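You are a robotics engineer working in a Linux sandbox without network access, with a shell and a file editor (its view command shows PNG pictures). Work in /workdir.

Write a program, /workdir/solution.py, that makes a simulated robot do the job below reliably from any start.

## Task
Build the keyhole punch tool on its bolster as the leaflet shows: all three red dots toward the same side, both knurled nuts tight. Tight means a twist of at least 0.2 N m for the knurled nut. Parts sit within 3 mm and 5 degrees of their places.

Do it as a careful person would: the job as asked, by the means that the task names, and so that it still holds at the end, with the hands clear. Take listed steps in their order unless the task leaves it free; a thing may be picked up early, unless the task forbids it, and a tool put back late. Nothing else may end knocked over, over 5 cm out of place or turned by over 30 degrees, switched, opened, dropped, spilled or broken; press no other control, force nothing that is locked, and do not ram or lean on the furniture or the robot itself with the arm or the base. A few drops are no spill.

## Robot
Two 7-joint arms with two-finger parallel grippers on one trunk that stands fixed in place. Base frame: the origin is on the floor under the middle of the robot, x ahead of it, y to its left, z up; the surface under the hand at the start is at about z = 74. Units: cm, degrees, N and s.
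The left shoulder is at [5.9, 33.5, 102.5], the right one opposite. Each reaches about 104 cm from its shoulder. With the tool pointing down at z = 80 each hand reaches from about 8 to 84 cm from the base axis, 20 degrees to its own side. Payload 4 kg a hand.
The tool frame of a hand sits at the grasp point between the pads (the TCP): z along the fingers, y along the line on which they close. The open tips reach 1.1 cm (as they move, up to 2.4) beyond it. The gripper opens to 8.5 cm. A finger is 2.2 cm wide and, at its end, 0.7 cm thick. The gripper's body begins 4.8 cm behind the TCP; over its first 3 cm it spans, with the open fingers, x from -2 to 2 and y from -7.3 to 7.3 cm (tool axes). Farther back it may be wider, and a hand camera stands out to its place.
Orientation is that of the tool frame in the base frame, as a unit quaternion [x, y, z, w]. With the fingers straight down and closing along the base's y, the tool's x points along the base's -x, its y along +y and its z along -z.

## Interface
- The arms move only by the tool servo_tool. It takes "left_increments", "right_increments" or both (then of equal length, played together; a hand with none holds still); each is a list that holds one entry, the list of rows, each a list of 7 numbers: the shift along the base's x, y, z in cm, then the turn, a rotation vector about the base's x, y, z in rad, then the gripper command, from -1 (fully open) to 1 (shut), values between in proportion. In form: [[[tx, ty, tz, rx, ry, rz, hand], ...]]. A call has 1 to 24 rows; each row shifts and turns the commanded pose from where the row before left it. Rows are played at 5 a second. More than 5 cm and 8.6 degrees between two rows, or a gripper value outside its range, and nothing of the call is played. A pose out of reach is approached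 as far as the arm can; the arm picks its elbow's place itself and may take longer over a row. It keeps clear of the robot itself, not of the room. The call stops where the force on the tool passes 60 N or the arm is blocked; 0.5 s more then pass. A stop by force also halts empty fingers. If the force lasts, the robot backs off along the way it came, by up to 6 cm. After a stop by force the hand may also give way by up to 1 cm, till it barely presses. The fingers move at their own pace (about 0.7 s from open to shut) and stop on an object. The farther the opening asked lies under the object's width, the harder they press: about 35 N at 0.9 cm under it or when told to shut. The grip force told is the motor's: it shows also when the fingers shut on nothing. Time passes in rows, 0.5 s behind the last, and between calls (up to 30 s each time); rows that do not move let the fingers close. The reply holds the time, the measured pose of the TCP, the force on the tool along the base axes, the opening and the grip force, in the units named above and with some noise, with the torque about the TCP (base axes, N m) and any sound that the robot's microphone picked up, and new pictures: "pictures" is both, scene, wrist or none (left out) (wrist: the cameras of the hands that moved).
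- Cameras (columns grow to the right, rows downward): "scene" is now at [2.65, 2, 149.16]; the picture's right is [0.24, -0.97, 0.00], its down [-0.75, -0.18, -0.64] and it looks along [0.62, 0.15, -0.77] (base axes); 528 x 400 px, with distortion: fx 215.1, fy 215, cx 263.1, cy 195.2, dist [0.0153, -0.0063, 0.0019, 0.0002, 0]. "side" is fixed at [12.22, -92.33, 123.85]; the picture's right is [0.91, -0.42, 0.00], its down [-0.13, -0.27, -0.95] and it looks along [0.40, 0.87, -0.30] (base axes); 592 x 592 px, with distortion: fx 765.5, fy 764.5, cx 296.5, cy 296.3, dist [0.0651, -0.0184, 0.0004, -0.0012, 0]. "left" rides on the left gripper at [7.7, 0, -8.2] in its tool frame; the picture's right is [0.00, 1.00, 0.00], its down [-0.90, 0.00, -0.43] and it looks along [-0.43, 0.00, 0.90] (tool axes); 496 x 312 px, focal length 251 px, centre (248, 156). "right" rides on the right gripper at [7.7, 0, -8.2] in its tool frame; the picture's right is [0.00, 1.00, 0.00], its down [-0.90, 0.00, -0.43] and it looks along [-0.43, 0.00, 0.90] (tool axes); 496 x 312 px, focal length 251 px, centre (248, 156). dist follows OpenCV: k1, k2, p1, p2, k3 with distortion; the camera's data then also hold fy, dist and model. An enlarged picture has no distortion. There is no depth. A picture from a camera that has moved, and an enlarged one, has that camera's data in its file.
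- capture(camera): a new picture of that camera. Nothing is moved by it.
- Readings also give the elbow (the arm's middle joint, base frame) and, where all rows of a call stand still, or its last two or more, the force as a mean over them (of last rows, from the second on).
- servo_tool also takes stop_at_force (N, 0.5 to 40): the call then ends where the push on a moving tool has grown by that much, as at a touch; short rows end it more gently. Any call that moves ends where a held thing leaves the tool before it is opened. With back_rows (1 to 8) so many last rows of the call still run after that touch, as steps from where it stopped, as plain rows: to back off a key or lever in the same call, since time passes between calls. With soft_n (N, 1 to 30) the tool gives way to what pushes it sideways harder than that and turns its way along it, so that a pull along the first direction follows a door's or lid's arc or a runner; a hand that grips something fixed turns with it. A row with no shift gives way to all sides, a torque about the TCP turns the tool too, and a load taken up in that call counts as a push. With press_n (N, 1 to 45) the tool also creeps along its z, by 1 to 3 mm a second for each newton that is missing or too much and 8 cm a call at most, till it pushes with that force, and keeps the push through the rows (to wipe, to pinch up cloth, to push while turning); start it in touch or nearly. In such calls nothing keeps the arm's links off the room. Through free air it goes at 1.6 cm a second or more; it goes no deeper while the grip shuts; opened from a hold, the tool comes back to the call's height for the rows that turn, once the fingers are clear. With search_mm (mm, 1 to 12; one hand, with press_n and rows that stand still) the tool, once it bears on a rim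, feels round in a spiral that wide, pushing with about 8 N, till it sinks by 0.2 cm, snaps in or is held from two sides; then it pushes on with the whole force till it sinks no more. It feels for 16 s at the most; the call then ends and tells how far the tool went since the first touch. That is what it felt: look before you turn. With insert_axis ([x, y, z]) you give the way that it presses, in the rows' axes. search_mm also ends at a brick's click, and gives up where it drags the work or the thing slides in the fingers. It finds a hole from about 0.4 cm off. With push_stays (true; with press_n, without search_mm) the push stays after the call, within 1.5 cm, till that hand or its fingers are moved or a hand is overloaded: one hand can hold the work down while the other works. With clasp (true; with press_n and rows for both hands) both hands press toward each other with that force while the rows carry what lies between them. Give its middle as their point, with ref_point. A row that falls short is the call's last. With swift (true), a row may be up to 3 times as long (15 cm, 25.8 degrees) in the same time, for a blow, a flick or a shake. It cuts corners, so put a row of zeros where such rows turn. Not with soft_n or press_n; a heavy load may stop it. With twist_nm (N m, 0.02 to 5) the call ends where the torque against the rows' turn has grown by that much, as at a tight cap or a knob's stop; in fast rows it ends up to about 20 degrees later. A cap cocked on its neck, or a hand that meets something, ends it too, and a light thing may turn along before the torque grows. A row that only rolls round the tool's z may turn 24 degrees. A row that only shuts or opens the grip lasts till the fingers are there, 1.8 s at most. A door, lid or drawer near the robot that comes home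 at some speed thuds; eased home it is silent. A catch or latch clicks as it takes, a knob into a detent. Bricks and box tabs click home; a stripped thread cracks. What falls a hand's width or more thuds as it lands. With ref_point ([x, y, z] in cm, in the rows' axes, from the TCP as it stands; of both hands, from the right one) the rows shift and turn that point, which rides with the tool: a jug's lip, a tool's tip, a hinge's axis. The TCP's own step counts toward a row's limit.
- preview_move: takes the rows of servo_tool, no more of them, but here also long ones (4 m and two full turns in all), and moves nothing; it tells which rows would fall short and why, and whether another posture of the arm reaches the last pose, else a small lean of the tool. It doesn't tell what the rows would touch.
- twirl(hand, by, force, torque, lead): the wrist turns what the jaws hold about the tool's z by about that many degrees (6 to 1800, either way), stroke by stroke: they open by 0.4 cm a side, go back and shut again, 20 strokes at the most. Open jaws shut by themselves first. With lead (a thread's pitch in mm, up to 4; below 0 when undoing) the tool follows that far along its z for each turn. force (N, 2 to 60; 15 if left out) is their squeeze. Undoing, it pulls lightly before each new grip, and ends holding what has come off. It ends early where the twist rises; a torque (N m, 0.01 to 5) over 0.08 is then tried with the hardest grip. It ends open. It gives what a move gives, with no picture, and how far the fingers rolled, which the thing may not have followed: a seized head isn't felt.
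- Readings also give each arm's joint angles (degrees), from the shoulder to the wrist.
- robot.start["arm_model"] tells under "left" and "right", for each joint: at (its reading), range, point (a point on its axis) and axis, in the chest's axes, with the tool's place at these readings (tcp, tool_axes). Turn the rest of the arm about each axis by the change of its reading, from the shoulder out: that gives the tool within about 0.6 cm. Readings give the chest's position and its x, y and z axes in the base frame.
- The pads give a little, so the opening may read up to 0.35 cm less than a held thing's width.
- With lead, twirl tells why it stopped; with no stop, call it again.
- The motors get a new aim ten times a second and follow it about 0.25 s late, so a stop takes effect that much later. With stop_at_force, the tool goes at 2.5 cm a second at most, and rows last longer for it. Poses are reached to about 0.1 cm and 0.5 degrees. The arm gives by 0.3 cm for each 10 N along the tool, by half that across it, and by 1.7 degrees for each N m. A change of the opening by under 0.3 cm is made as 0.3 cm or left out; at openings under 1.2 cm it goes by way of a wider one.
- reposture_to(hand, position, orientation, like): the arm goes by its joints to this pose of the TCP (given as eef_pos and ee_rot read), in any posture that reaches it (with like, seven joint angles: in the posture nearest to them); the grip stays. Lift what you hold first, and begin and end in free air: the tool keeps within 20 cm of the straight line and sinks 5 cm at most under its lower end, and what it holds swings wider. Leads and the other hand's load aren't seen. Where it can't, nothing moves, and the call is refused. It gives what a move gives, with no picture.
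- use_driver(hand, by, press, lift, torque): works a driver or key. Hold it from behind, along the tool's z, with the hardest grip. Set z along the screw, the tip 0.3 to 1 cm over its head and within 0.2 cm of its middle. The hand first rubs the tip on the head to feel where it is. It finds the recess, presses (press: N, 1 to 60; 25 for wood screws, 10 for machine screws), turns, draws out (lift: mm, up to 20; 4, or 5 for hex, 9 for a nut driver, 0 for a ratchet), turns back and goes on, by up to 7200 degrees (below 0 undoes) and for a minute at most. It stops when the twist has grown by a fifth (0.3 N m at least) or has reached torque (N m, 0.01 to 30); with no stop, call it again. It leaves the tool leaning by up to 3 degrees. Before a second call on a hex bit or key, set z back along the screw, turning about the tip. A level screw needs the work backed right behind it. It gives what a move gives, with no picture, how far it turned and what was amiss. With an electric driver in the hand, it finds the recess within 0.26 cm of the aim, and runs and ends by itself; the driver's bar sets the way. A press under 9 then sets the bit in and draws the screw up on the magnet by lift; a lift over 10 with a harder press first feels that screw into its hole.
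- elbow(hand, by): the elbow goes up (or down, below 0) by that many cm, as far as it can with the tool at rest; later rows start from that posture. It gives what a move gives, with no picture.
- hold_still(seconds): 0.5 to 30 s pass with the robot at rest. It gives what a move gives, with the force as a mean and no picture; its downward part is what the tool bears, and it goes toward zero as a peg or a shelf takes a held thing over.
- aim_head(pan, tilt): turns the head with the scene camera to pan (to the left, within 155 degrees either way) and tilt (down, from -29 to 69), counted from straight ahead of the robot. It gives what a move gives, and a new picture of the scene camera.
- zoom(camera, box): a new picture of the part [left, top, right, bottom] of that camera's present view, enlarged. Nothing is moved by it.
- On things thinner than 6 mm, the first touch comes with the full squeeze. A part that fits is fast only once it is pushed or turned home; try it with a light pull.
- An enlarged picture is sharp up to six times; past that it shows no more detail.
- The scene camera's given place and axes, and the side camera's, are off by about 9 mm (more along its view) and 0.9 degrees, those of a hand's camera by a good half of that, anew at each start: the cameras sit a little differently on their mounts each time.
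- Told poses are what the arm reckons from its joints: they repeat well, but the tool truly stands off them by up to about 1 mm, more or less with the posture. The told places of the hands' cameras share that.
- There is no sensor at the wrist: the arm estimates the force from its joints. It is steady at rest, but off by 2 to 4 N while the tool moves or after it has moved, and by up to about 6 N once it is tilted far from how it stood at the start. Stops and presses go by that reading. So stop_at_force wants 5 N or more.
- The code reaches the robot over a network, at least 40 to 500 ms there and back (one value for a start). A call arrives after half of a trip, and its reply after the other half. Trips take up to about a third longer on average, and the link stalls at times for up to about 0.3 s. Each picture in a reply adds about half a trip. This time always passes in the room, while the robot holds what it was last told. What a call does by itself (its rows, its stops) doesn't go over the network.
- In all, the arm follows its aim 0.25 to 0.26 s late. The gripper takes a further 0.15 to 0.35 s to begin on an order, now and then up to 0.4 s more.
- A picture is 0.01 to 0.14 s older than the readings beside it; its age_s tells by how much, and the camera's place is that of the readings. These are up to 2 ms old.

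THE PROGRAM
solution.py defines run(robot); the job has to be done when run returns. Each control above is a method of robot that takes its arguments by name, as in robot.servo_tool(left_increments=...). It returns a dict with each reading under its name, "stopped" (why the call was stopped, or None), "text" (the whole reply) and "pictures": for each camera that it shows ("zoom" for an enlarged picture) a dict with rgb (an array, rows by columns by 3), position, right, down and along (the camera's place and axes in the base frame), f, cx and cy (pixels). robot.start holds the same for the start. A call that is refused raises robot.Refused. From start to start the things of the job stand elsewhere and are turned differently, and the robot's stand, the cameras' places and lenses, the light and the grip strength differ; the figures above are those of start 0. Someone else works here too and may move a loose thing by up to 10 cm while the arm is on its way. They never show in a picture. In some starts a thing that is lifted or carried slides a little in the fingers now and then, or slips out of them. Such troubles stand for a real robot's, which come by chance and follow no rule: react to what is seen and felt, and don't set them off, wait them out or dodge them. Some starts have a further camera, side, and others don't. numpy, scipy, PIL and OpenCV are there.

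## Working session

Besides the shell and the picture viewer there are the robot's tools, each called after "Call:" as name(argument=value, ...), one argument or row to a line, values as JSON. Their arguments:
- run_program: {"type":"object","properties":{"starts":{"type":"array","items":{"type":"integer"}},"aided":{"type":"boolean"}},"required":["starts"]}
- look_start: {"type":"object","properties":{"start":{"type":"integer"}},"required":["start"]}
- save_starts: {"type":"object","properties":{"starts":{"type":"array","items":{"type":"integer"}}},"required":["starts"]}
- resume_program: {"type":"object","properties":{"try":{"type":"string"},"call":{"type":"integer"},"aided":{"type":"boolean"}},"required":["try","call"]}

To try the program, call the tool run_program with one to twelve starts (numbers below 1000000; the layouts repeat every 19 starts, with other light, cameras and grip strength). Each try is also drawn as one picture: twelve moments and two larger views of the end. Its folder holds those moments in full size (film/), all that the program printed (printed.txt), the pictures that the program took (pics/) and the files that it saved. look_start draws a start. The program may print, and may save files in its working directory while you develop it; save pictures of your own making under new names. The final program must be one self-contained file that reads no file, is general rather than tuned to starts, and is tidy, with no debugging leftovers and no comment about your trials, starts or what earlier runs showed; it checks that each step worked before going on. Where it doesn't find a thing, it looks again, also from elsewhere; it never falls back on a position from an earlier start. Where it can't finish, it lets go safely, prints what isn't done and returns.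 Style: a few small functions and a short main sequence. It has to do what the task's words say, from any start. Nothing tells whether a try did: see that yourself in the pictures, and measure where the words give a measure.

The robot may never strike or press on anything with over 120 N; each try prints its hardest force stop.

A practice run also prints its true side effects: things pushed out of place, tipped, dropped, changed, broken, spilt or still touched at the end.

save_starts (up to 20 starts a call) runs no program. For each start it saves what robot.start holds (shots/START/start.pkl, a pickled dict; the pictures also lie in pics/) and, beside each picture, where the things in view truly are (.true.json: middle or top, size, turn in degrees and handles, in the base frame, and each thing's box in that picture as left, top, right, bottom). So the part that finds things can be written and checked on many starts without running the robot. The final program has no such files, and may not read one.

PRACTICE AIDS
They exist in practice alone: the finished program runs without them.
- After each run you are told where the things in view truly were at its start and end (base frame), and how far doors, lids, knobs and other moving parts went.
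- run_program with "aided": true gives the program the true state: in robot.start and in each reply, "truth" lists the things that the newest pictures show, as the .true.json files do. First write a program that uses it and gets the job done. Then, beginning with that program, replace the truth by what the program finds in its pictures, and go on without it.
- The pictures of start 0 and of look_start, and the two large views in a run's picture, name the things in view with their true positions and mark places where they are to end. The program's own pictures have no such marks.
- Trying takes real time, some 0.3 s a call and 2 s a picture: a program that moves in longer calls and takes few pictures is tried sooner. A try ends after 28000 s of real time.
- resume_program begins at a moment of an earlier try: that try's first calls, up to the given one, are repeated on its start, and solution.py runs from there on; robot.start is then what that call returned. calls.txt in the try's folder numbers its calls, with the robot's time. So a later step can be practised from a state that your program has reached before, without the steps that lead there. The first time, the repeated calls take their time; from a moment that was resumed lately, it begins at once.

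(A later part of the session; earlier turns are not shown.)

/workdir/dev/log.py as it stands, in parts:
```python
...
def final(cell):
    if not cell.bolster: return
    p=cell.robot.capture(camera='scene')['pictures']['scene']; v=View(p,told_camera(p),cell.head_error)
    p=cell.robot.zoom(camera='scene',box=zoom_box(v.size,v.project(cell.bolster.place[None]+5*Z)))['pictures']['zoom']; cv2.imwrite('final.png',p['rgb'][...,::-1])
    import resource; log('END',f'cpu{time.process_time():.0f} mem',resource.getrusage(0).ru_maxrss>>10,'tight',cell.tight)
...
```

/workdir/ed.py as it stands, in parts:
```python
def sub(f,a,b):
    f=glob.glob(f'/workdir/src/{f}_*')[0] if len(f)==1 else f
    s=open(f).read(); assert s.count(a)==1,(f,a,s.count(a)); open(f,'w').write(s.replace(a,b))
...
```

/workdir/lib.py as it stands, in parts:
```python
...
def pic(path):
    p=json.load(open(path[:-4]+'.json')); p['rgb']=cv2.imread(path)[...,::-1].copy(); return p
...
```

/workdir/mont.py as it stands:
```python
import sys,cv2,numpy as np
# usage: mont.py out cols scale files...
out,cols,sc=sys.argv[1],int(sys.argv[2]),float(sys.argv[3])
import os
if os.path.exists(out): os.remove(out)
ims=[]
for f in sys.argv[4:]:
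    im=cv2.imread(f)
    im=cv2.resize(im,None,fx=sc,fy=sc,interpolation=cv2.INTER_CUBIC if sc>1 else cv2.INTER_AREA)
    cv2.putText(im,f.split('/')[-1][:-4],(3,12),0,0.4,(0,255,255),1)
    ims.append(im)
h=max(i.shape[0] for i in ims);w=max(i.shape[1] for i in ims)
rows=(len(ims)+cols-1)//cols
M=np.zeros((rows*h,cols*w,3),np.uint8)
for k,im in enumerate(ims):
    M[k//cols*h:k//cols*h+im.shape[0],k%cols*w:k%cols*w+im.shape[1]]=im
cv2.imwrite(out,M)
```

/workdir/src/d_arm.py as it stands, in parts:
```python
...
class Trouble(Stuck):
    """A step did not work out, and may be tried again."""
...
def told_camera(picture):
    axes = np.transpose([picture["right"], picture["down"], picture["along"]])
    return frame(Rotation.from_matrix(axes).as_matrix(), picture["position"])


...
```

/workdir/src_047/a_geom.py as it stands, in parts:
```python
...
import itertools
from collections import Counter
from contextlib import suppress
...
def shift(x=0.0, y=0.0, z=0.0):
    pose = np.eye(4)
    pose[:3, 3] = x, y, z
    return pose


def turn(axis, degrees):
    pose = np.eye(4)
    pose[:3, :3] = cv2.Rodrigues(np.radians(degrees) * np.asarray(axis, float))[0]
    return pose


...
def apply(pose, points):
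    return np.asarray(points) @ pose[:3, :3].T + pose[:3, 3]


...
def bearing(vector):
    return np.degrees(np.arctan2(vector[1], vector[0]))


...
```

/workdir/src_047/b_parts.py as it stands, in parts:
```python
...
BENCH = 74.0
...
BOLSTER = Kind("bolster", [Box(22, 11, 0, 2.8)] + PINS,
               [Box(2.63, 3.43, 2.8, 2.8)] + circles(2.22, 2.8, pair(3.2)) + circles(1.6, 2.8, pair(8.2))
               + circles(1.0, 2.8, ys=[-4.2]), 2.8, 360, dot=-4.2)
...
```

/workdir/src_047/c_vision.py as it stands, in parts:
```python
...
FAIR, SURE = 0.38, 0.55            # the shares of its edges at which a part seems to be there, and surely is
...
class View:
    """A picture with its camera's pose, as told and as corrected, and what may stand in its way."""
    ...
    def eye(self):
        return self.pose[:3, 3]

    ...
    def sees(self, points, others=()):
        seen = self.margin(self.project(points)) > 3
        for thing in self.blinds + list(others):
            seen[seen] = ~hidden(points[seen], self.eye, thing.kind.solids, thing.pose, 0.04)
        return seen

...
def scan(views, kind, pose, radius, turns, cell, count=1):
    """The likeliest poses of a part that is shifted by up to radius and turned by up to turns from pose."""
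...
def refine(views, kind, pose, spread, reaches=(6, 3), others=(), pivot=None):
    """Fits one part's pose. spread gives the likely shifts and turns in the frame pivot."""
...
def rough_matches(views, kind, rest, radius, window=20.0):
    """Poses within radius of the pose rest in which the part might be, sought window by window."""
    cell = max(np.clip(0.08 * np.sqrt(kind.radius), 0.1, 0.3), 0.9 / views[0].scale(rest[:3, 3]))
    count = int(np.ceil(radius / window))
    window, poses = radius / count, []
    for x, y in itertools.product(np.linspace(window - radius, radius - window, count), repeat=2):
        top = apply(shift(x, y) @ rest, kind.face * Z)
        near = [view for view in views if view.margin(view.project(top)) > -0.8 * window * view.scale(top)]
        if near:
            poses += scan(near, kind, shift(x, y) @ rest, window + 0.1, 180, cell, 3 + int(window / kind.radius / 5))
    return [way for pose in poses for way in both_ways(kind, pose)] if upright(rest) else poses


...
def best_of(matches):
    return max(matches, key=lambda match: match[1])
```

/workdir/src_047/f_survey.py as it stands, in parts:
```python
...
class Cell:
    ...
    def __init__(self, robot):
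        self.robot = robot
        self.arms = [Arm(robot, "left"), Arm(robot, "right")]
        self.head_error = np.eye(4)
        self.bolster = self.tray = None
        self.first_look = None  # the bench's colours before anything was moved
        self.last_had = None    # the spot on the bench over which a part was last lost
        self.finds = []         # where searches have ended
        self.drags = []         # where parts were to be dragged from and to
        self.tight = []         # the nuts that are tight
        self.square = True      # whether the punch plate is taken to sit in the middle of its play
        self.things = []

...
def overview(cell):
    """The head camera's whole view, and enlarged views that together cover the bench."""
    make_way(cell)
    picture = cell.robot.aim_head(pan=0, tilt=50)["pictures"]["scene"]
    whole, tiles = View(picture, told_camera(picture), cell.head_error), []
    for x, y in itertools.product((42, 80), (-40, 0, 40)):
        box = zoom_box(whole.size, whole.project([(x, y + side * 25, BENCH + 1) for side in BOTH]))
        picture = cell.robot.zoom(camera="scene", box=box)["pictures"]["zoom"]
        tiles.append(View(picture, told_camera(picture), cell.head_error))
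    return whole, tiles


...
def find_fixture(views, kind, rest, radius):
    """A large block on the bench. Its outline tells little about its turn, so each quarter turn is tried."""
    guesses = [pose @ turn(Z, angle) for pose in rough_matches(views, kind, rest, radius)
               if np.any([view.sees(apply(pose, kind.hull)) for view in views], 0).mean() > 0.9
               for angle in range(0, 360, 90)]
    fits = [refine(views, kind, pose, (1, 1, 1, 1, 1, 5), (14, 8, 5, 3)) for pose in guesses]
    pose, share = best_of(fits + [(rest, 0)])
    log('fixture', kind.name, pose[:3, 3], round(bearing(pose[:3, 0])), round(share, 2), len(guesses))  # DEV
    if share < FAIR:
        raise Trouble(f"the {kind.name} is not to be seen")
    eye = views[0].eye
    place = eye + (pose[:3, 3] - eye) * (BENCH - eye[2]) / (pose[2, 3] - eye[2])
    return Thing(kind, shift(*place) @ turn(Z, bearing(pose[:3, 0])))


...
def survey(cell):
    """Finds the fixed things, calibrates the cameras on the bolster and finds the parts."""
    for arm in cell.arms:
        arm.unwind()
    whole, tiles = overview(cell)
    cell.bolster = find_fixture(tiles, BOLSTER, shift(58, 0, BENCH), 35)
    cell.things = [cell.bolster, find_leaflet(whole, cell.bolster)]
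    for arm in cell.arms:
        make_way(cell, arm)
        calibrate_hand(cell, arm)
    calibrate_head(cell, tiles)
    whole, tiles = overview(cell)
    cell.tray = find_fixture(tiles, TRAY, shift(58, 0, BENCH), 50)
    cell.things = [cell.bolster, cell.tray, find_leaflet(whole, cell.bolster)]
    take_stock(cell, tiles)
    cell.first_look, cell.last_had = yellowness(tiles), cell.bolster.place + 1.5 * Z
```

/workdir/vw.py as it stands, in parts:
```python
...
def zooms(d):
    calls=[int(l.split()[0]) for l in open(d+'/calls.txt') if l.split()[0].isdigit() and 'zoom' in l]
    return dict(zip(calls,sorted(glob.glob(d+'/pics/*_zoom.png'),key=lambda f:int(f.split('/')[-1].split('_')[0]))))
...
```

Call:
run_program(
  starts=[20,21,22,23,24,25,26,27],
  aided=true,
)

```text
start 20: the program ran to its end; ended at 1202 s after 486 calls; force stops 0; side effects: none; picture: runs/054_start20/film.png
truly, at the start (base frame, cm): keyhole die middle [59.3, -25.2, 77.9], turned -90.0 degrees; keyhole punch middle [48.0, -28.7, 76.5], turned 175.0 degrees; stripper plate middle [41.4, 14.5, 74.4], turned -25.0 degrees; punch plate middle [60.5, 29.4, 75.9], turned -78.0 degrees; shank plate middle [71.4, 24.9, 75.9], turned 69.0 degrees; guide pillar middle [73.7, -13.6, 79.0], turned -90.0 degrees; round die middle [59.3, -13.6, 77.9], turned -90.0 degrees; stock guide middle [48.8, -3.2, 74.5], turned -82.0 degrees; die spring middle [66.5, -13.6, 78.3], turned -90.0 degrees; round punch middle [86.5, -30.8, 76.5], turned 90.0 degrees; guide pillar middle [73.7, -19.4, 79.0], turned -90.0 degrees; round die middle [59.3, -19.4, 77.9], turned -90.0 degrees; stock guide middle [77.6, 5.5, 74.5], turned 92.0 degrees; die spring middle [66.5, -19.4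, 78.3], turned -90.0 degrees; round punch middle [52.6, -12.7, 76.5], turned 153.0 degrees; knurled nut middle [59.3, -31.0, 77.4], turned -90.0 degrees
truly, at the end (base frame, cm): keyhole die middle [63.0, 4.5, 76.5], turned -91.0 degrees; keyhole punch middle [63.1, 4.5, 80.9], turned -90.0 degrees; stripper plate middle [63.0, 4.5, 78.3], turned -90.0 degrees; punch plate middle [63.1, 4.5, 83.6], turned -90.0 degrees; shank plate middle [63.0, 4.5, 85.3], turned 90.0 degrees; guide pillar middle [63.0, 12.7, 79.1], turned -49.0 degrees; round die middle [63.0, 7.7, 76.5], turned -15.0 degrees; stock guide middle [63.0, -0.7, 77.3], turned -90.0 degrees; die spring middle [63.1, 12.7, 80.2], turned -60.0 degrees; round punch middle [63.1, 1.3, 80.9], turned 18.0 degrees; guide pillar middle [63.0, -3.7, 79.1], turned -99.0 degrees; round die middle [63.0, 1.3, 76.5], turned -15.0 degrees; stock guide middle [63.0, 9.7, 77.3], turned 90.0 degrees; die spring middle [63.1, -3.7, 80.2], turned -75.0 degrees; round punch middle [63.1, 7.7, 80.9], turned 123.0 degrees; knurled nut middle [63.1, -0.7, 85.4], turned -60.0 degrees
Trying again, as the guide pillar slipped out of the fingers.
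Trying again, as the guide pillar slipped out of the fingers.
Trying again, as the keyhole punch slipped out of the fingers.
Trying again, as the round punch slipped out of the fingers.

start 21: the program ran to its end; ended at 618 s after 231 calls; force stops 0; side effects: none; picture: runs/054_start21/film.png
truly, at the start (base frame, cm): keyhole die middle [55.1, -35.9, 77.9], turned -88.0 degrees; keyhole punch middle [41.8, -30.5, 76.5], turned 13.0 degrees; stripper plate middle [42.5, 12.8, 74.4], turned -101.0 degrees; punch plate middle [55.8, 24.0, 75.9], turned -81.0 degrees; shank plate middle [67.8, 15.7, 75.9], turned 178.0 degrees; guide pillar middle [69.1, -23.8, 79.0], turned -88.0 degrees; round die middle [54.7, -24.3, 77.9], turned -88.0 degrees; stock guide middle [44.9, -4.8, 74.5], turned -78.0 degrees; die spring middle [61.9, -24.1, 78.3], turned -88.0 degrees; round punch middle [73.8, -15.4, 76.5], turned 100.0 degrees; guide pillar middle [69.3, -29.6, 79.0], turned -88.0 degrees; round die middle [54.9, -30.1, 77.9], turned -88.0 degrees; stock guide middle [66.4, 8.2, 74.5], turned -91.0 degrees; die spring middle [62.1, -29.9, 78.3], turned -88.0 degrees; round punch middle [43.9, -15.6, 76.5], turned 8.0 degrees; knurled nut middle [55.3, -41.7, 77.4], turned -88.0 degrees
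truly, at the end (base frame, cm): keyhole die middle [55.1, -35.9, 77.9], turned -88.0 degrees; keyhole punch middle [41.8, -30.5, 76.5], turned 13.0 degrees; stripper plate middle [42.5, 12.8, 74.4], turned -101.0 degrees; punch plate middle [55.8, 24.0, 75.9], turned -81.0 degrees; shank plate middle [67.8, 15.7, 75.9], turned 178.0 degrees; guide pillar middle [69.1, -23.8, 79.0], turned -88.0 degrees; round die middle [54.7, -24.3, 77.9], turned -88.0 degrees; stock guide middle [44.9, -4.8, 74.5], turned -78.0 degrees; die spring middle [61.9, -24.1, 78.3], turned -88.0 degrees; round punch middle [73.8, -15.4, 76.5], turned 100.0 degrees; guide pillar middle [69.3, -29.6, 79.0], turned -88.0 degrees; round die middle [54.9, -30.1, 77.9], turned -88.0 degrees; stock guide middle [66.4, 8.2, 74.5], turned -91.0 degrees; die spring middle [62.1, -29.9, 78.3], turned -88.0 degrees; round punch middle [43.9, -15.6, 76.5], turned 8.0 degrees; knurled nut middle [55.3, -41.7, 77.4], turned -88.0 degrees
Trying again, as the bolster's red dot is not to be seen.
Trying again, as the bolster's red dot is not to be seen.
Trying again, as the bolster's red dot is not to be seen.
Trying again, as the bolster's red dot is not to be seen.
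Trying again, as the bolster's red dot is not to be seen.
Trying again, as the bolster's red dot is not to be seen.
Trying again, as the bolster's red dot is not to be seen.
Trying again, as the bolster's red dot is not to be seen.
Trying again, as the hand's camera does not show the bolster.
Trying again, as the bolster's red dot is not to be seen.
Trying again, as the bolster's red dot is not to be seen.
Trying again, as the hand's camera does not show the bolster.
Stopped, as finding the parts does not succeed. Not done: finding the parts, fitting a keyhole die, fitting a round die, fitting a round die, fitting a stock guide, fitting a stock guide, fitting a guide pillar, fitting a guide pillar, fitting a stripper plate, fitting a die spring, fitting a die spring, fitting a punch plate, fitting a keyhole punch, fitting a round punch, fitting a round punch, fitting a shank plate, fitting a knurled nut, fitting a knurled nut, tightening the nuts.

start 22: the program ran to its end; ended at 2971 s after 980 calls; force stops 0; side effects: loft handle tipped; loft handle was pushed out of place; picture: runs/054_start22/film.png
truly, at the start (base frame, cm): keyhole die middle [51.6, -25.3, 77.9], turned -100.0 degrees; keyhole punch middle [38.6, -13.1, 76.5], turned -12.0 degrees; stripper plate middle [34.9, 28.7, 74.4], turned 33.0 degrees; punch plate middle [58.2, 27.7, 75.9], turned -88.0 degrees; shank plate middle [74.4, 27.1, 75.9], turned 130.0 degrees; guide pillar middle [67.9, -16.4, 79.0], turned -100.0 degrees; round die middle [53.7, -13.8, 77.9], turned -100.0 degrees; stock guide middle [75.9, -11.6, 74.5], turned -12.0 degrees; die spring middle [60.8, -15.1, 78.3], turned -100.0 degrees; round punch middle [44.6, -4.1, 76.5], turned -138.0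 degrees; guide pillar middle [66.8, -22.1, 79.0], turned -100.0 degrees; round die middle [52.7, -19.5, 77.9], turned -100.0 degrees; stock guide middle [71.0, 9.9, 74.5], turned 72.0 degrees; die spring middle [59.7, -20.8, 78.3], turned -100.0 degrees; round punch middle [81.2, -29.7, 76.5], turned 60.0 degrees; knurled nut middle [50.6, -31.0, 77.4], turned -100.0 degrees
truly, at the end (base frame, cm): keyhole die middle [58.0, 4.5, 76.5], turned -90.0 degrees; keyhole punch middle [58.1, 4.6, 80.9], turned -90.0 degrees; stripper plate middle [58.0, 4.6, 78.3], turned -90.0 degrees; punch plate middle [58.1, 4.6, 83.6], turned -90.0 degrees; shank plate middle [58.1, 4.6, 85.3], turned 90.0 degrees; guide pillar middle [58.0, -3.6, 79.1], turned 172.0 degrees; round die middle [58.0, 7.7, 76.5], turned 149.0 degrees; stock guide middle [58.0, -0.6, 77.3], turned 90.0 degrees; die spring middle [58.1, 12.7, 80.2], turned -75.0 degrees; round punch middle [58.0, 7.8, 80.9], turned -168.0 degrees; guide pillar middle [58.0, 12.8, 79.1], turned -57.0 degrees; round die middle [58.0, 1.3, 76.5], turned -74.0 degrees; stock guide middle [58.0, 9.7, 77.3], turned 90.0 degrees; die spring middle [58.0, -3.7, 80.2], turned -90.0 degrees; round punch middle [58.0, 1.4, 80.9], turned 148.0 degrees; knurled nut middle [58.1, -0.6, 85.4], turned -75.0 degrees
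Trying again, as the keyhole die slipped out of the fingers.
Trying again, as the round die is not where it was seen.
Trying again, as the round die slipped out of the fingers.
Trying again, as the round die slipped out of the fingers.
Trying again, as the guide pillar slipped out of the fingers.
Trying again, as the guide pillar slipped out of the fingers.
Trying again, as the guide pillar slipped out of the fingers.
Trying again, as the guide pillar slipped out of the fingers.

start 23: the program ran to its end; ended at 1507 s after 511 calls; force stops 0; side effects: none; picture: runs/054_start23/film.png
truly, at the start (base frame, cm): keyhole die middle [54.9, -20.6, 77.9], turned -97.0 degrees; keyhole punch middle [83.8, -14.2, 76.5], turned -116.0 degrees; stripper plate middle [47.0, 33.0, 74.4], turned 121.0 degrees; punch plate middle [61.8, 32.7, 75.9], turned 105.0 degrees; shank plate middle [75.9, 44.7, 75.9], turned -97.0 degrees; guide pillar middle [70.5, -10.8, 79.0], turned -97.0 degrees; round die middle [56.2, -9.1, 77.9], turned -97.0 degrees; stock guide middle [73.6, 28.6, 74.5], turned 144.0 degrees; die spring middle [63.4, -9.9, 78.3], turned -97.0 degrees; round punch middle [42.8, -2.4, 76.5], turned -18.0 degrees; guide pillar middle [69.9, -16.5, 79.0], turned -97.0 degrees; round die middle [55.6, -14.8, 77.9], turned -97.0 degrees; stock guide middle [70.5, 9.2, 74.5], turned -45.0 degrees; die spring middle [62.7, -15.7, 78.3], turned -97.0 degrees; round punch middle [38.7, -12.7, 76.5], turned 119.0 degrees; knurled nut middle [54.2, -26.4, 77.4], turned -97.0 degrees
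truly, at the end (base frame, cm): keyhole die middle [58.0, 9.5, 76.5], turned -90.0 degrees; keyhole punch middle [57.9, 9.4, 80.9], turned -90.0 degrees; stripper plate middle [58.0, 9.6, 78.3], turned 90.0 degrees; punch plate middle [57.9, 9.5, 83.6], turned 90.0 degrees; shank plate middle [58.0, 9.5, 85.3], turned 90.0 degrees; guide pillar middle [58.0, 17.7, 79.1], turned -78.0 degrees; round die middle [58.0, 12.8, 76.5], turned -150.0 degrees; stock guide middle [58.0, 14.7, 77.3], turned 90.0 degrees; die spring middle [57.9, 17.7, 80.2], turned -66.0 degrees; round punch middle [58.0, 6.3, 80.9], turned -168.0 degrees; guide pillar middle [58.0, 1.3, 79.1], turned -78.0 degrees; round die middle [58.0, 6.3, 76.5], turned 60.0 degrees; stock guide middle [58.0, 4.3, 77.3], turned -90.0 degrees; die spring middle [58.0, 1.3, 80.2], turned -90.0 degrees; round punch middle [57.9, 12.7, 80.9], turned 103.0 degrees; knurled nut middle [58.0, 4.3, 85.4], turned -75.0 degrees
Trying again, as the round die slipped out of the fingers.
Trying again, as the stock guide is not where it was seen.
Trying again, as the die spring slipped out of the fingers.
Trying again, as the round punch slipped out of the fingers.
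Trying again, as the knurled nut slipped out of the fingers.

start 24: the program ran to its end; ended at 2023 s after 760 calls; force stops 0; side effects: none; picture: runs/054_start24/film.png
truly, at the start (base frame, cm): keyhole die middle [56.9, -24.2, 77.9], turned -83.0 degrees; keyhole punch middle [42.3, -21.5, 76.5], turned 68.0 degrees; stripper plate middle [35.3, 22.3, 74.4], turned -55.0 degrees; punch plate middle [52.4, 29.0, 75.9], turned -120.0 degrees; shank plate middle [67.2, 21.8, 75.9], turned 112.0 degrees; guide pillar middle [69.8, -11.0, 79.0], turned -83.0 degrees; round die middle [55.5, -12.7, 77.9], turned -83.0 degrees; stock guide middle [75.3, 9.4, 74.5], turned 33.0 degrees; die spring middle [62.6, -11.9, 78.3], turned -83.0 degrees; round punch middle [47.1, -22.8, 76.5], turned 150.0 degrees; guide pillar middle [70.5, -16.8, 79.0], turned -83.0 degrees; round die middle [56.2, -18.5, 77.9], turned -83.0 degrees; stock guide middle [44.1, -0.2, 74.5], turned 175.0 degrees; die spring middle [63.3, -17.6, 78.3], turned -83.0 degrees; round punch middle [75.5, -0.8, 76.5], turned -1.0 degrees; knurled nut middle [57.6, -30.0, 77.4], turned -83.0 degrees
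truly, at the end (base frame, cm): keyhole die middle [58.0, 4.5, 76.5], turned -90.0 degrees; keyhole punch middle [58.0, 4.6, 80.9], turned -89.0 degrees; stripper plate middle [58.0, 4.5, 78.3], turned -90.0 degrees; punch plate middle [58.0, 4.6, 83.6], turned 91.0 degrees; shank plate middle [58.0, 4.5, 85.3], turned 91.0 degrees; guide pillar middle [58.0, 12.7, 79.1], turned -59.0 degrees; round die middle [58.0, 1.3, 76.5], turned -15.0 degrees; stock guide middle [58.0, 9.7, 77.3], turned 90.0 degrees; die spring middle [58.0, 12.7, 80.2], turned 45.0 degrees; round punch middle [58.0, 1.4, 80.9], turned -149.0 degrees; guide pillar middle [58.0, -3.7, 79.1], turned -58.0 degrees; round die middle [58.0, 7.7, 76.5], turned -15.0 degrees; stock guide middle [58.0, -0.7, 77.3], turned 90.0 degrees; die spring middle [58.1, -3.7, 80.2], turned -74.0 degrees; round punch middle [57.9, 7.7, 80.9], turned 46.0 degrees; knurled nut middle [58.1, -0.6, 85.4], turned 168.0 degrees
Trying again, as the round die slipped out of the fingers.
Trying again, as the stock guide slipped out of the fingers.
Trying again, as the stripper plate slipped out of the fingers.
Trying again, as the die spring slipped out of the fingers.
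Trying again, as the die spring slipped out of the fingers.
Trying again, as the die spring slipped out of the fingers.
Trying again, as the round punch slipped out of the fingers.
Trying again, as the knurled nut slipped out of the fingers.

start 25: the program ran to its end; ended at 1756 s after 593 calls; force stops 0; side effects: none; picture: runs/054_start25/film.png
truly, at the start (base frame, cm): keyhole die middle [53.4, -24.7, 77.9], turned -92.0 degrees; keyhole punch middle [70.1, -1.2, 76.5], turned 71.0 degrees; stripper plate middle [52.4, 32.9, 74.4], turned 94.0 degrees; punch plate middle [66.3, 31.7, 75.9], turned -65.0 degrees; shank plate middle [43.1, 16.0, 75.9], turned 3.0 degrees; guide pillar middle [68.1, -13.6, 79.0], turned -92.0 degrees; round die middle [53.7, -13.1, 77.9], turned -92.0 degrees; stock guide middle [71.7, 13.0, 74.5], turned 2.0 degrees; die spring middle [60.9, -13.3, 78.3], turned -92.0 degrees; round punch middle [78.6, -23.8, 76.5], turned 76.0 degrees; guide pillar middle [67.9, -19.4, 79.0], turned -92.0 degrees; round die middle [53.5, -18.9, 77.9], turned -92.0 degrees; stock guide middle [39.4, 1.7, 74.5], turned -28.0 degrees; die spring middle [60.7, -19.1, 78.3], turned -92.0 degrees; round punch middle [79.2, -19.8, 76.5], turned 118.0 degrees; knurled nut middle [53.2, -30.5, 77.4], turned -92.0 degrees
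truly, at the end (base frame, cm): 
Trying again, as the round die is not where it was seen.
Trying again, as the stock guide slipped out of the fingers.
Trying again, as the stock guide slipped out of the fingers.
Trying again, as the die spring slipped out of the fingers.
Trying again, as the fingers met something beside the die spring.
Trying again, as the die spring slipped out of the fingers.
Trying again, as the keyhole punch slipped out of the fingers.
Trying again, as the keyhole punch slipped out of the fingers.
Trying again, as the keyhole punch slipped out of the fingers.

start 26: the program ran to its end; ended at 1407 s after 550 calls; force stops 0; side effects: none; picture: runs/054_start26/film.png
truly, at the start (base frame, cm): keyhole die middle [50.8, -21.8, 77.9], turned -90.0 degrees; keyhole punch middle [79.4, -1.7, 76.5], turned 80.0 degrees; stripper plate middle [51.7, 12.1, 74.4], turned 88.0 degrees; punch plate middle [45.5, 37.6, 75.9], turned 12.0 degrees; shank plate middle [63.8, 34.9, 75.9], turned -64.0 degrees; guide pillar middle [65.3, -10.4, 79.0], turned -90.0 degrees; round die middle [50.9, -10.2, 77.9], turned -90.0 degrees; stock guide middle [73.9, 3.7, 74.5], turned -175.0 degrees; die spring middle [58.1, -10.3, 78.3], turned -90.0 degrees; round punch middle [83.5, -32.4, 76.5], turned 137.0 degrees; guide pillar middle [65.2, -16.2, 79.0], turned -90.0 degrees; round die middle [50.8, -16.0, 77.9], turned -90.0 degrees; stock guide middle [44.9, -1.8, 74.5], turned 74.0 degrees; die spring middle [58.0, -16.1, 78.3], turned -90.0 degrees; round punch middle [79.8, -5.5, 76.5], turned 180.0 degrees; knurled nut middle [50.7, -27.6, 77.4], turned -90.0 degrees
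truly, at the end (base frame, cm): keyhole die middle [63.0, 9.5, 76.5], turned -90.0 degrees; keyhole punch middle [63.0, 9.5, 80.9], turned -90.0 degrees; stripper plate middle [63.0, 9.6, 78.3], turned 90.0 degrees; punch plate middle [63.0, 9.5, 83.6], turned -90.0 degrees; shank plate middle [63.0, 9.4, 85.3], turned -90.0 degrees; guide pillar middle [63.0, 17.7, 79.1], turned -76.0 degrees; round die middle [63.0, 12.8, 76.5], turned -137.0 degrees; stock guide middle [63.0, 14.7, 77.4], turned 90.0 degrees; die spring middle [63.0, 17.7, 80.2], turned -60.0 degrees; round punch middle [63.0, 6.3, 80.9], turned 127.0 degrees; guide pillar middle [63.0, 1.3, 79.1], turned 19.0 degrees; round die middle [63.0, 6.3, 76.5], turned -135.0 degrees; stock guide middle [63.0, 4.3, 77.3], turned 90.0 degrees; die spring middle [63.1, 1.3, 80.2], turned -75.0 degrees; round punch middle [63.0, 12.7, 80.9], turned -120.0 degrees; knurled nut middle [63.0, 4.3, 85.4], turned -74.0 degrees
Trying again, as the round die slipped out of the fingers.
Trying again, as the guide pillar slipped out of the fingers.
Trying again, as the keyhole punch slipped out of the fingers.
Trying again, as the round punch slipped out of the fingers.

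start 27: the program ran to its end; ended at 1336 s after 463 calls; force stops 0; side effects: none; picture: runs/054_start27/film.png
truly, at the start (base frame, cm): keyhole die middle [58.4, -15.8, 77.9], turned -88.0 degrees; keyhole punch middle [43.1, 6.3, 76.5], turned -95.0 degrees; stripper plate middle [53.3, 44.3, 74.4], turned -7.0 degrees; punch plate middle [72.2, 16.8, 75.9], turned 100.0 degrees; shank plate middle [77.1, 41.0, 75.9], turned -9.0 degrees; guide pillar middle [72.4, -3.8, 79.0], turned -88.0 degrees; round die middle [58.0, -4.2, 77.9], turned -88.0 degrees; stock guide middle [43.2, 16.6, 74.5], turned -124.0 degrees; die spring middle [65.2, -4.0, 78.3], turned -88.0 degrees; round punch middle [49.7, -15.3, 76.5], turned 9.0 degrees; guide pillar middle [72.6, -9.6, 79.0], turned -88.0 degrees; round die middle [58.2, -10.0, 77.9], turned -88.0 degrees; stock guide middle [78.5, 18.1, 74.5], turned 1.0 degrees; die spring middle [65.4, -9.8, 78.3], turned -88.0 degrees; round punch middle [49.7, 8.3, 76.5], turned -172.0 degrees; knurled nut middle [58.5, -21.6, 77.4], turned -88.0 degrees
truly, at the end (base frame, cm): keyhole die middle [58.0, 14.5, 76.5], turned -90.0 degrees; keyhole punch middle [58.1, 14.5, 80.9], turned -90.0 degrees; stripper plate middle [58.0, 14.5, 78.3], turned -90.0 degrees; punch plate middle [58.0, 14.4, 83.6], turned 90.0 degrees; shank plate middle [58.1, 14.4, 85.3], turned -90.0 degrees; guide pillar middle [58.0, 22.7, 79.1], turned -76.0 degrees; round die middle [58.0, 17.7, 76.5], turned -135.0 degrees; stock guide middle [58.0, 9.3, 77.3], turned 90.0 degrees; die spring middle [58.0, 22.7, 80.2], turned -72.0 degrees; round punch middle [58.0, 11.2, 80.9], turned -22.0 degrees; guide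 pillar middle [58.0, 6.3, 79.1], turned -74.0 degrees; round die middle [58.0, 11.3, 76.5], turned -30.0 degrees; stock guide middle [58.0, 19.7, 77.3], turned -90.0 degrees; die spring middle [58.1, 6.3, 80.2], turned 63.0 degrees; round punch middle [58.0, 17.6, 80.9], turned 143.0 degrees; knurled nut middle [58.0, 9.2, 85.4], turned -58.0 degrees
Trying again, as the keyhole die is not where it was seen.
Trying again, as the stock guide slipped out of the fingers.
Trying again, as the die spring slipped out of the fingers.
Trying again, as the die spring slipped out of the fingers.
Trying again, as the knurled nut slipped out of the fingers.
```

```bash
cd /workdir; grep -E "fixture|calib|TROUBLE" runs/054_start21/log.txt | head -8 | cut -c1-200; for s in 20 22 23 24 25 26 27; do echo $s $(grep -c "HELD UP" runs/054_start$s/log.txt); done; tail -8 runs/054_start25/log.txt | cut -c1-250; python3 mont.py /tmp/m.png 4 0.62 $(ls runs/054_start21/pics/*.png | grep -v "/000" | head -12)
```

```text
fixture bolster [88.32  6.24 74.06] 0 0.42 96
TROUBLE the bolster's red dot is not to be seen cpu13
fixture bolster [88.33  6.24 74.02] 0 0.42 96
TROUBLE the bolster's red dot is not to be seen cpu24
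fixture bolster [88.32  6.24 74.02] 0 0.42 96
TROUBLE the bolster's red dot is not to be seen cpu37
fixture bolster [88.32  6.24 74.03] 0 0.43 96
TROUBLE the bolster's red dot is not to be seen cpu49
20 0
22 0
23 0
24 0
25 0
26 0
27 0
  #587 t1746 servo r8 {'stop_at_force': 8} p[57.96, -0.62, 87.59] F[-1.9, -0.1, 5.4] T[-0.34, -0.36, 0.06] w2.48 j[29, 49, -6, 62, 5, 68, -5] 
home [-0.02 -0.03 -0.01]
  #588 t1748 servo r3  p[57.96, -0.62, 87.59] F[-0.6, 0.8, 0.6] T[-0.29, -0.41, 0.06] w3.28 j[29, 49, -6, 62, 5, 68, -5] 
  #589 t1750 servo r7  p[57.95, -0.64, 91.63] F[-0.2, 1.4, -0.5] T[-0.29, -0.14, 0.09] w3.28 j[29, 47, -6, 59, 4, 74, -5] 
done [-0.02 -0.02  0.  ] [ 0.    0.01 -0.  ] 0.74
   [v160 call 590]
  #591 t1755 servo r19  p[43.43, -36.68, 110.98] F[-0.8, 1.2, 0.4] T[-0.2, -0.28, 0.06] w3.28 j[-1, 8, 6, 86, -1, 86, 2] 
END cpu550 mem 237 tight [1, 2]
```

View /tmp/m.png

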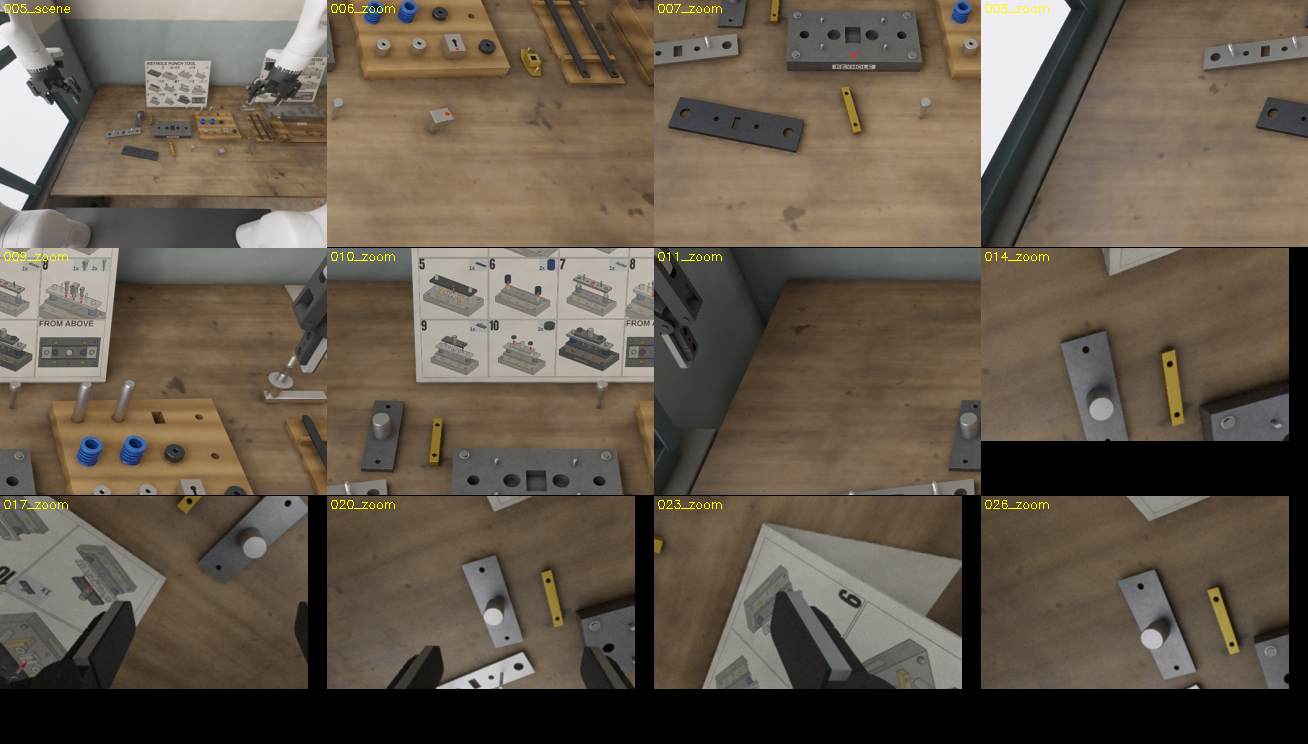

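```bash
cd /workdir && cat n3.py; cat lib.py; sed -n 1,40p vw.py; nproc; ls -d runs/*/ | wc -l
```

```text
from vw import *
import lib
ds={int(d.split('start')[1]):d for d in sorted(glob.glob('runs/01[2567]_*')+glob.glob('runs/020_*'))}
for s,d in sorted(ds.items())[int(sys.argv[1])::2]:
    Zs=zooms(d); cs=[int(l.split()[0]) for l in open(d+'/calls.txt') if 'aim_head' in l]; out=[]; lib.log=lambda *a: out.append(f'{a[2][:2].round()}{a[3]} {a[4]:.2f}')
    t=time.time(); V=[View(p,told_camera(p),np.eye(4)) for p in (pic(Zs[cs[0]+i]) for i in range(1,7))]
    find_fixture(V,BOLSTER,shift(58,0,BENCH),35); find_fixture(V,TRAY,shift(58,0,BENCH),50)
    try: find_fixture(overviews(d)[3 if s==38 else 1](),TRAY,shift(58,0,BENCH),50)
    except IndexError: pass
    print(s,*out,round(time.time()-t),sep=' | ',flush=True)
import glob,pickle,json,time,sys,os
for _f in sorted(glob.glob('/workdir/src/*.py')): exec(compile(open(_f).read(),_f,'exec'))
np.set_printoptions(precision=2,suppress=True,linewidth=180)
def told(p):
    A=np.array([p['right'],p['down'],p['along']]).T; u,_,v=np.linalg.svd(A); return frame(u@v,p['position'])
def pic(path):
    p=json.load(open(path[:-4]+'.json')); p['rgb']=cv2.imread(path)[...,::-1].copy(); return p
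def rgb(v): return (np.clip(cv2.cvtColor(v.lab/np.float32([1,1.5,1.5]),cv2.COLOR_Lab2BGR),0,1)*255).astype(np.uint8)
def draw(v,items,k=2,others=()):
    im=cv2.resize(rgb(v),None,fx=k,fy=k)
    for kind,pose in items:
        P=apply(pose,outline(kind,pose,v.eye,3/v.scale(pose[:3,3]))[:,:3]); P=P[v.sees(P,others)]
        for a in v.project(P): cv2.circle(im,tuple(np.round((a+.5)*k-.5).astype(int).tolist()),0 if k<2 else 1,(0,255,0),-1)
    return im
def log(*a): pass
def snap(*a): pass
def truth_of(k): return ''
from lib import *
K={k.name:k for k in [*HOLDS,BOLSTER,TRAY,LEAFLET]}
def recs(d):
    out=[]
    if not os.path.exists(d+'/views.pkl'): return out
    with open(d+'/views.pkl','rb') as f:
        while 1:
            try: r=pickle.load(f)
            except Exception: break
            r['dir']=d; out.append(r)
    return out
@lru_cache(None)
def zooms(d):
    calls=[int(l.split()[0]) for l in open(d+'/calls.txt') if l.split()[0].isdigit() and 'zoom' in l]
    return dict(zip(calls,sorted(glob.glob(d+'/pics/*_zoom.png'),key=lambda f:int(f.split('/')[-1].split('_')[0]))))
def view(r):
    p=pic(zooms(r['dir'])[r['call']])
    return View(p,r['pose'],np.eye(4),[Thing(gripper(round(w,1),False),q) for w,q in r['fingers']],1+(p['f']>800))
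def others(r): return [Thing(K[n],p) for n,p in r['others']]
def crop(r,kind,pose,size=330,overlay=True,oth=()):
    p=pic(zooms(r['dir'])[r['call']]); v=View(p,r['pose'],np.eye(4),view(r).blinds)
    P=v.project(apply(pose,kind.hull)); c=(P.min(0)+P.max(0))/2; h=(P.max(0)-P.min(0)).max()*.6; k=size/2/h
    im=cv2.warpAffine(p['rgb'][...,::-1],np.array([[k,0,size/2-k*c[0]],[0,k,size/2-k*c[1]]]),(size,size),flags=cv2.INTER_CUBIC)
    if overlay:
        Q=apply(pose,outline(kind,pose,v.eye,9/k/v.scale(pose[:3,3]))[:,:3]); Q=Q[v.sees(Q,oth)]
        for a in v.project(Q): cv2.circle(im,tuple(np.round((a-c)*k+size/2).astype(int).tolist()),1,(0,255,0),-1)
    return im
def sheet(ims,cols,name):
    ims=ims+[ims[0]*0]*(-len(ims)%cols); cv2.imwrite(name,np.vstack([np.hstack(ims[i:i+cols]) for i in range(0,len(ims),cols)]))
def state(d,i=-1): return pickle.load(open(sorted(glob.glob(d+'/state*.pkl'),key=lambda f:int(f.split('state')[-1][:-4]))[i],'rb'))
def overviews(d):
    he=state(d)[2]; Zs=zooms(d)
    calls=[int(l.split()[0]) for l in open(d+'/calls.txt') if 'aim_head' in l]
    return [(lambda c=c:[View(p,told_camera(p),he) for p in (pic(Zs[c+i]) for i in range(1,7))]) for c in calls]
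2
153
```

```bash
cd /workdir && cat > n9.py <<'EOF'
from vw import *
d='runs/054_start21'; Zs=zooms(d); cs=[int(l.split()[0]) for l in open(d+'/calls.txt') if 'aim_head' in l]
V=[View(p,told_camera(p),np.eye(4)) for p in (pic(Zs[cs[0]+i]) for i in range(1,7))]
print(V[0].eye)
for pose in rough_matches(V,BOLSTER,shift(58,0,BENCH),35):
    seen=np.any([v.sees(apply(pose,BOLSTER.hull)) for v in V],0).mean()
    r=[refine(V,BOLSTER,pose@turn(Z,a),(1,1,1,1,1,5),(14,8,5,3)) for a in range(0,360,90)]
    b=best_of(r)
    print(pose[:2,3],round(bearing(pose[:3,0])),round(seen,2),np.array([x[1] for x in r]),b[0][:3,3])
for dx in (-2,0,2):
  for dy in (-2,0,2):
    p,s=refine(V,BOLSTER,shift(58+dx,-5.5+dy,74)@turn(Z,-90),(1,1,1,1,1,5),(14,8,5,3)); print(dx,dy,p[:3,3],round(s,2))
EOF
python3 n9.py; grep -h "fixture" runs/0[2-5]*/log.txt | awk '{print $2, $(NF-1)}' | sort | uniq -c | awk '{printf "%s %s x%s; ", $2,$3,$1}'
```

```text
[  2.92   0.   149.2 ]
[ 57.89 -10.77] -91 1.0 [0.34 0.19 0.33 0.19] [ 57.59 -10.45  74.43]
[ 57.89 -10.77] 89 1.0 [0.33 0.19 0.34 0.19] [ 57.59 -10.45  74.43]
[ 55.65 -34.05] 91 1.0 [0.21 0.12 0.22 0.12] [ 55.36 -33.43  74.65]
[ 55.65 -34.05] -89 1.0 [0.22 0.12 0.21 0.12] [ 55.36 -33.43  74.65]
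[57.61 -9.36] 91 1.0 [0.34 0.1  0.34 0.1 ] [57.73 -9.73 74.27]
[57.61 -9.36] -89 1.0 [0.34 0.1  0.34 0.1 ] [57.73 -9.73 74.27]
[57.89 23.95] -83 1.0 [0.22 0.15 0.22 0.14] [57.87 23.87 74.08]
[57.89 23.95] 97 1.0 [0.22 0.14 0.22 0.15] [57.87 23.87 74.08]
[57.89  0.95] -93 1.0 [0.33 0.15 0.33 0.15] [57.91  0.62 74.16]
[57.89  0.95] 87 1.0 [0.33 0.15 0.33 0.15] [57.91  0.62 74.16]
[54.53 23.39] -80 1.0 [0.13 0.12 0.14 0.11] [54.31 23.18 73.87]
[54.53 23.39] 100 1.0 [0.14 0.11 0.13 0.12] [54.31 23.18 73.87]
[ 90.37 -26.76] -8 1.0 [0.39 0.19 0.4  0.19] [ 90.05 -27.21  73.63]
[ 90.37 -26.76] 172 1.0 [0.4  0.19 0.39 0.19] [ 90.05 -27.21  73.63]
[ 88.41 -27.32] -16 1.0 [0.29 0.18 0.31 0.18] [ 88.55 -27.13  74.  ]
[ 88.41 -27.32] 164 1.0 [0.31 0.18 0.29 0.18] [ 88.55 -27.13  74.  ]
[ 92.89 -27.88] -16 1.0 [0.31 0.17 0.31 0.18] [ 92.67 -28.    74.15]
[ 92.89 -27.88] 164 1.0 [0.31 0.18 0.31 0.17] [ 92.67 -28.    74.15]
[88.41  6.56] -179 1.0 [0.42 0.17 0.42 0.17] [88.32  6.24 74.06]
[88.41  6.56] 1 1.0 [0.42 0.17 0.42 0.17] [88.32  6.24 74.06]
[81.67  0.67] -88 1.0 [0.3  0.11 0.3  0.11] [81.71  0.73 74.06]
[81.67  0.67] 92 1.0 [0.3  0.11 0.3  0.11] [81.71  0.73 74.06]
[91.49  6.84] -176 1.0 [0.32 0.13 0.32 0.16] [91.37  7.08 74.1 ]
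[91.49  6.84] 4 1.0 [0.32 0.16 0.32 0.13] [91.37  7.08 74.1 ]
-2 -2 [56.2  -6.58 73.83] 0.21
-2 0 [55.84 -5.75 74.35] 0.35
-2 2 [56.06 -3.76 74.04] 0.16
0 -2 [57.99 -6.54 73.98] 0.45
0 0 [57.71 -5.76 74.34] 0.9
0 2 [58.   -3.77 73.99] 0.37
2 -2 [59.79 -6.5  74.22] 0.21
2 0 [59.64 -5.76 74.39] 0.35
2 2 [60.14 -3.82 73.71] 0.19
bolster 0.42 x11; bolster 0.43 x1; bolster 0.71 x1; bolster 0.79 x1; bolster 0.8 x1; bolster 0.81 x1; bolster 0.83 x1; bolster 0.84 x4; bolster 0.86 x3; bolster 0.87 x2; bolster 0.88 x1; bolster 0.89 x3; bolster 0.9 x2; bolster 0.91 x1; bolster 0.92 x1; tray 0.67 x1; tray 0.74 x1; tray 0.76 x1; tray 0.77 x3; tray 0.78 x2; tray 0.79 x2; tray 0.8 x2; tray 0.81 x1; tray 0.82 x1; tray 0.83 x1; tray 0.84 x3; tray 0.86 x2; tray 0.87 x1; tray 0.89 x1; 
```

```bash
cd /workdir && grep -n "window + 0.1\|window + 2" src/c_vision.py; python3 - <<'EOF'
from ed import *
sub('c', '''            poses += scan(near, kind, shift(x, y) @ rest, window + 0.1, 180, cell, 3 + int(window / kind.radius / 5))
''', '''            poses += scan(near, kind, shift(x, y) @ rest, window + 2 * cell, 180, cell, wanted)
''')
sub('c', '''    window, poses = radius / count, []
''', '''    window, poses = radius / count, []
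    wanted = 3 + int(window / kind.radius / 5)
''')
sub('c', "in which the part might be, sought window by window.", "in which the part might be, sought in overlapping windows.")
sub('f', '''    if share < FAIR:
        raise Trouble(f"the {kind.name} is not to be seen")''', '''    if share < SURE:
        raise Trouble(f"the {kind.name} is not to be seen")''')
sub('f', '''        self.head_error = np.eye(4)
''', '''        self.head_aims = deque([(-12, 54), (0, 50), (12, 46)])  # pans and tilts; the first is in use
        self.head_error = np.eye(4)
''')
sub('f', '''    picture = cell.robot.aim_head(pan=0, tilt=50)["pictures"]["scene"]
''', '''    pan, tilt = cell.head_aims[0]
    picture = cell.robot.aim_head(pan=pan, tilt=tilt)["pictures"]["scene"]
''')
sub('f', '''calibrates the cameras on the bolster and finds the parts."""
''', '''calibrates the cameras on the bolster and finds the parts, each time from a new aim."""
    cell.head_aims.rotate(-1)
''')
sub('a', "from collections import Counter", "from collections import Counter, deque")
EOF
python3 n9.py | head -8; grep -E "=====|FAKE|TROUBLE|FOUND|DRAG" runs/054_start22/log.txt | grep -i -A1 pillar | cut -c1-230 | head -50
```

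```text
234:            poses += scan(near, kind, shift(x, y) @ rest, window + 0.1, 180, cell, 3 + int(window / kind.radius / 5))
[  2.92   0.   149.2 ]
[58.17 -5.72] -91 1.0 [0.9  0.14 0.88 0.12] [57.71 -5.76 74.34]
[58.17 -5.72] 89 1.0 [0.88 0.12 0.9  0.14] [57.71 -5.76 74.34]
[ 57.89 -10.77] -91 1.0 [0.34 0.19 0.33 0.19] [ 57.59 -10.45  74.43]
[ 57.89 -10.77] 89 1.0 [0.33 0.19 0.34 0.19] [ 57.59 -10.45  74.43]
[ 55.65 -34.05] 91 1.0 [0.21 0.12 0.22 0.12] [ 55.36 -33.43  74.65]
[ 55.65 -34.05] -89 1.0 [0.22 0.12 0.21 0.12] [ 55.36 -33.43  74.65]
[57.89 23.95] -83 1.0 [0.22 0.15 0.22 0.14] [57.87 23.87 74.08]
===== guide pillar to seat [57.97 12.72 74.4 ] right 1.6 1.6 up 1.0 1.0 lean 8 7
FAKE guide pillar [57.97 12.75 80.73]
TROUBLE the guide pillar slipped out of the fingers cpu262
FOUND guide pillar [ 76.07 -47.75  74.81] [-0. -1.  0.] 0.57 [([60.4, 12.5, 78.2], 102, 25.0), ([66.8, -22.1, 79.0], 0, -100.0)]
===== guide pillar to seat [57.97 12.72 74.4 ] right 1.6 1.6 up 1.0 1.0 lean 7 7
TROUBLE the guide pillar slipped out of the fingers cpu708
FOUND guide pillar [ 66.85 -22.08  79.02] [0. 0. 1.] 0.76 [([60.4, 12.5, 78.2], 102, 25.0), ([66.8, -22.1, 79.0], 0, -98.0)]
===== guide pillar to seat [57.97 12.72 74.4 ] right 1.6 1.6 up 1.0 1.0 lean 7 7
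===== guide pillar aside [39.68  3.68 74.8 ] right 6.4 1.6 up 0.0 0.0 lean 15 15
TROUBLE the guide pillar slipped out of the fingers cpu728
FOUND guide pillar [60.36 12.45 78.24] [-0.16  0.97 -0.2 ] 0.59 [([60.4, 12.5, 78.2], 102, 25.0), ([58.0, 12.7, 79.1], 0, -57.0)]
===== guide pillar aside [ 67.9  -16.38  74.3 ] left 16.7 1.6 up -0.2 1.0 lean -46 54
===== guide pillar to seat [58.02 -3.68 74.4 ] right 0.0 1.6 up 1.0 1.0 lean 0 0
FAKE guide pillar [ 65.5  -13.35  80.88]
TROUBLE the guide pillar slipped out of the fingers cpu770
FOUND guide pillar [ 67.84 -16.42  79.01] [-0.  0.  1.] 0.81 [([67.8, -16.4, 79.0], 0, 158.0), ([58.0, 12.7, 79.1], 0, -57.0)]
===== guide pillar to seat [58.02 -3.68 74.4 ] right 0.0 1.6 up 1.0 1.0 lean 0 0
===== stripper plate to seat [58.    4.52 77.9 ] left 1.1 5.2 up 1.0 1.0 lean 0 0
```

```bash
cd /workdir && python3 - <<'EOF'
import cv2,numpy as np
a=cv2.imread('runs/054_start25/film.png')[600:,:640]; b=cv2.imread('runs/054_start25/final.png')
cv2.imwrite('/tmp/m.png',np.hstack([a,cv2.resize(b,(528,400))]))
EOF
```

```text
(no output)
```

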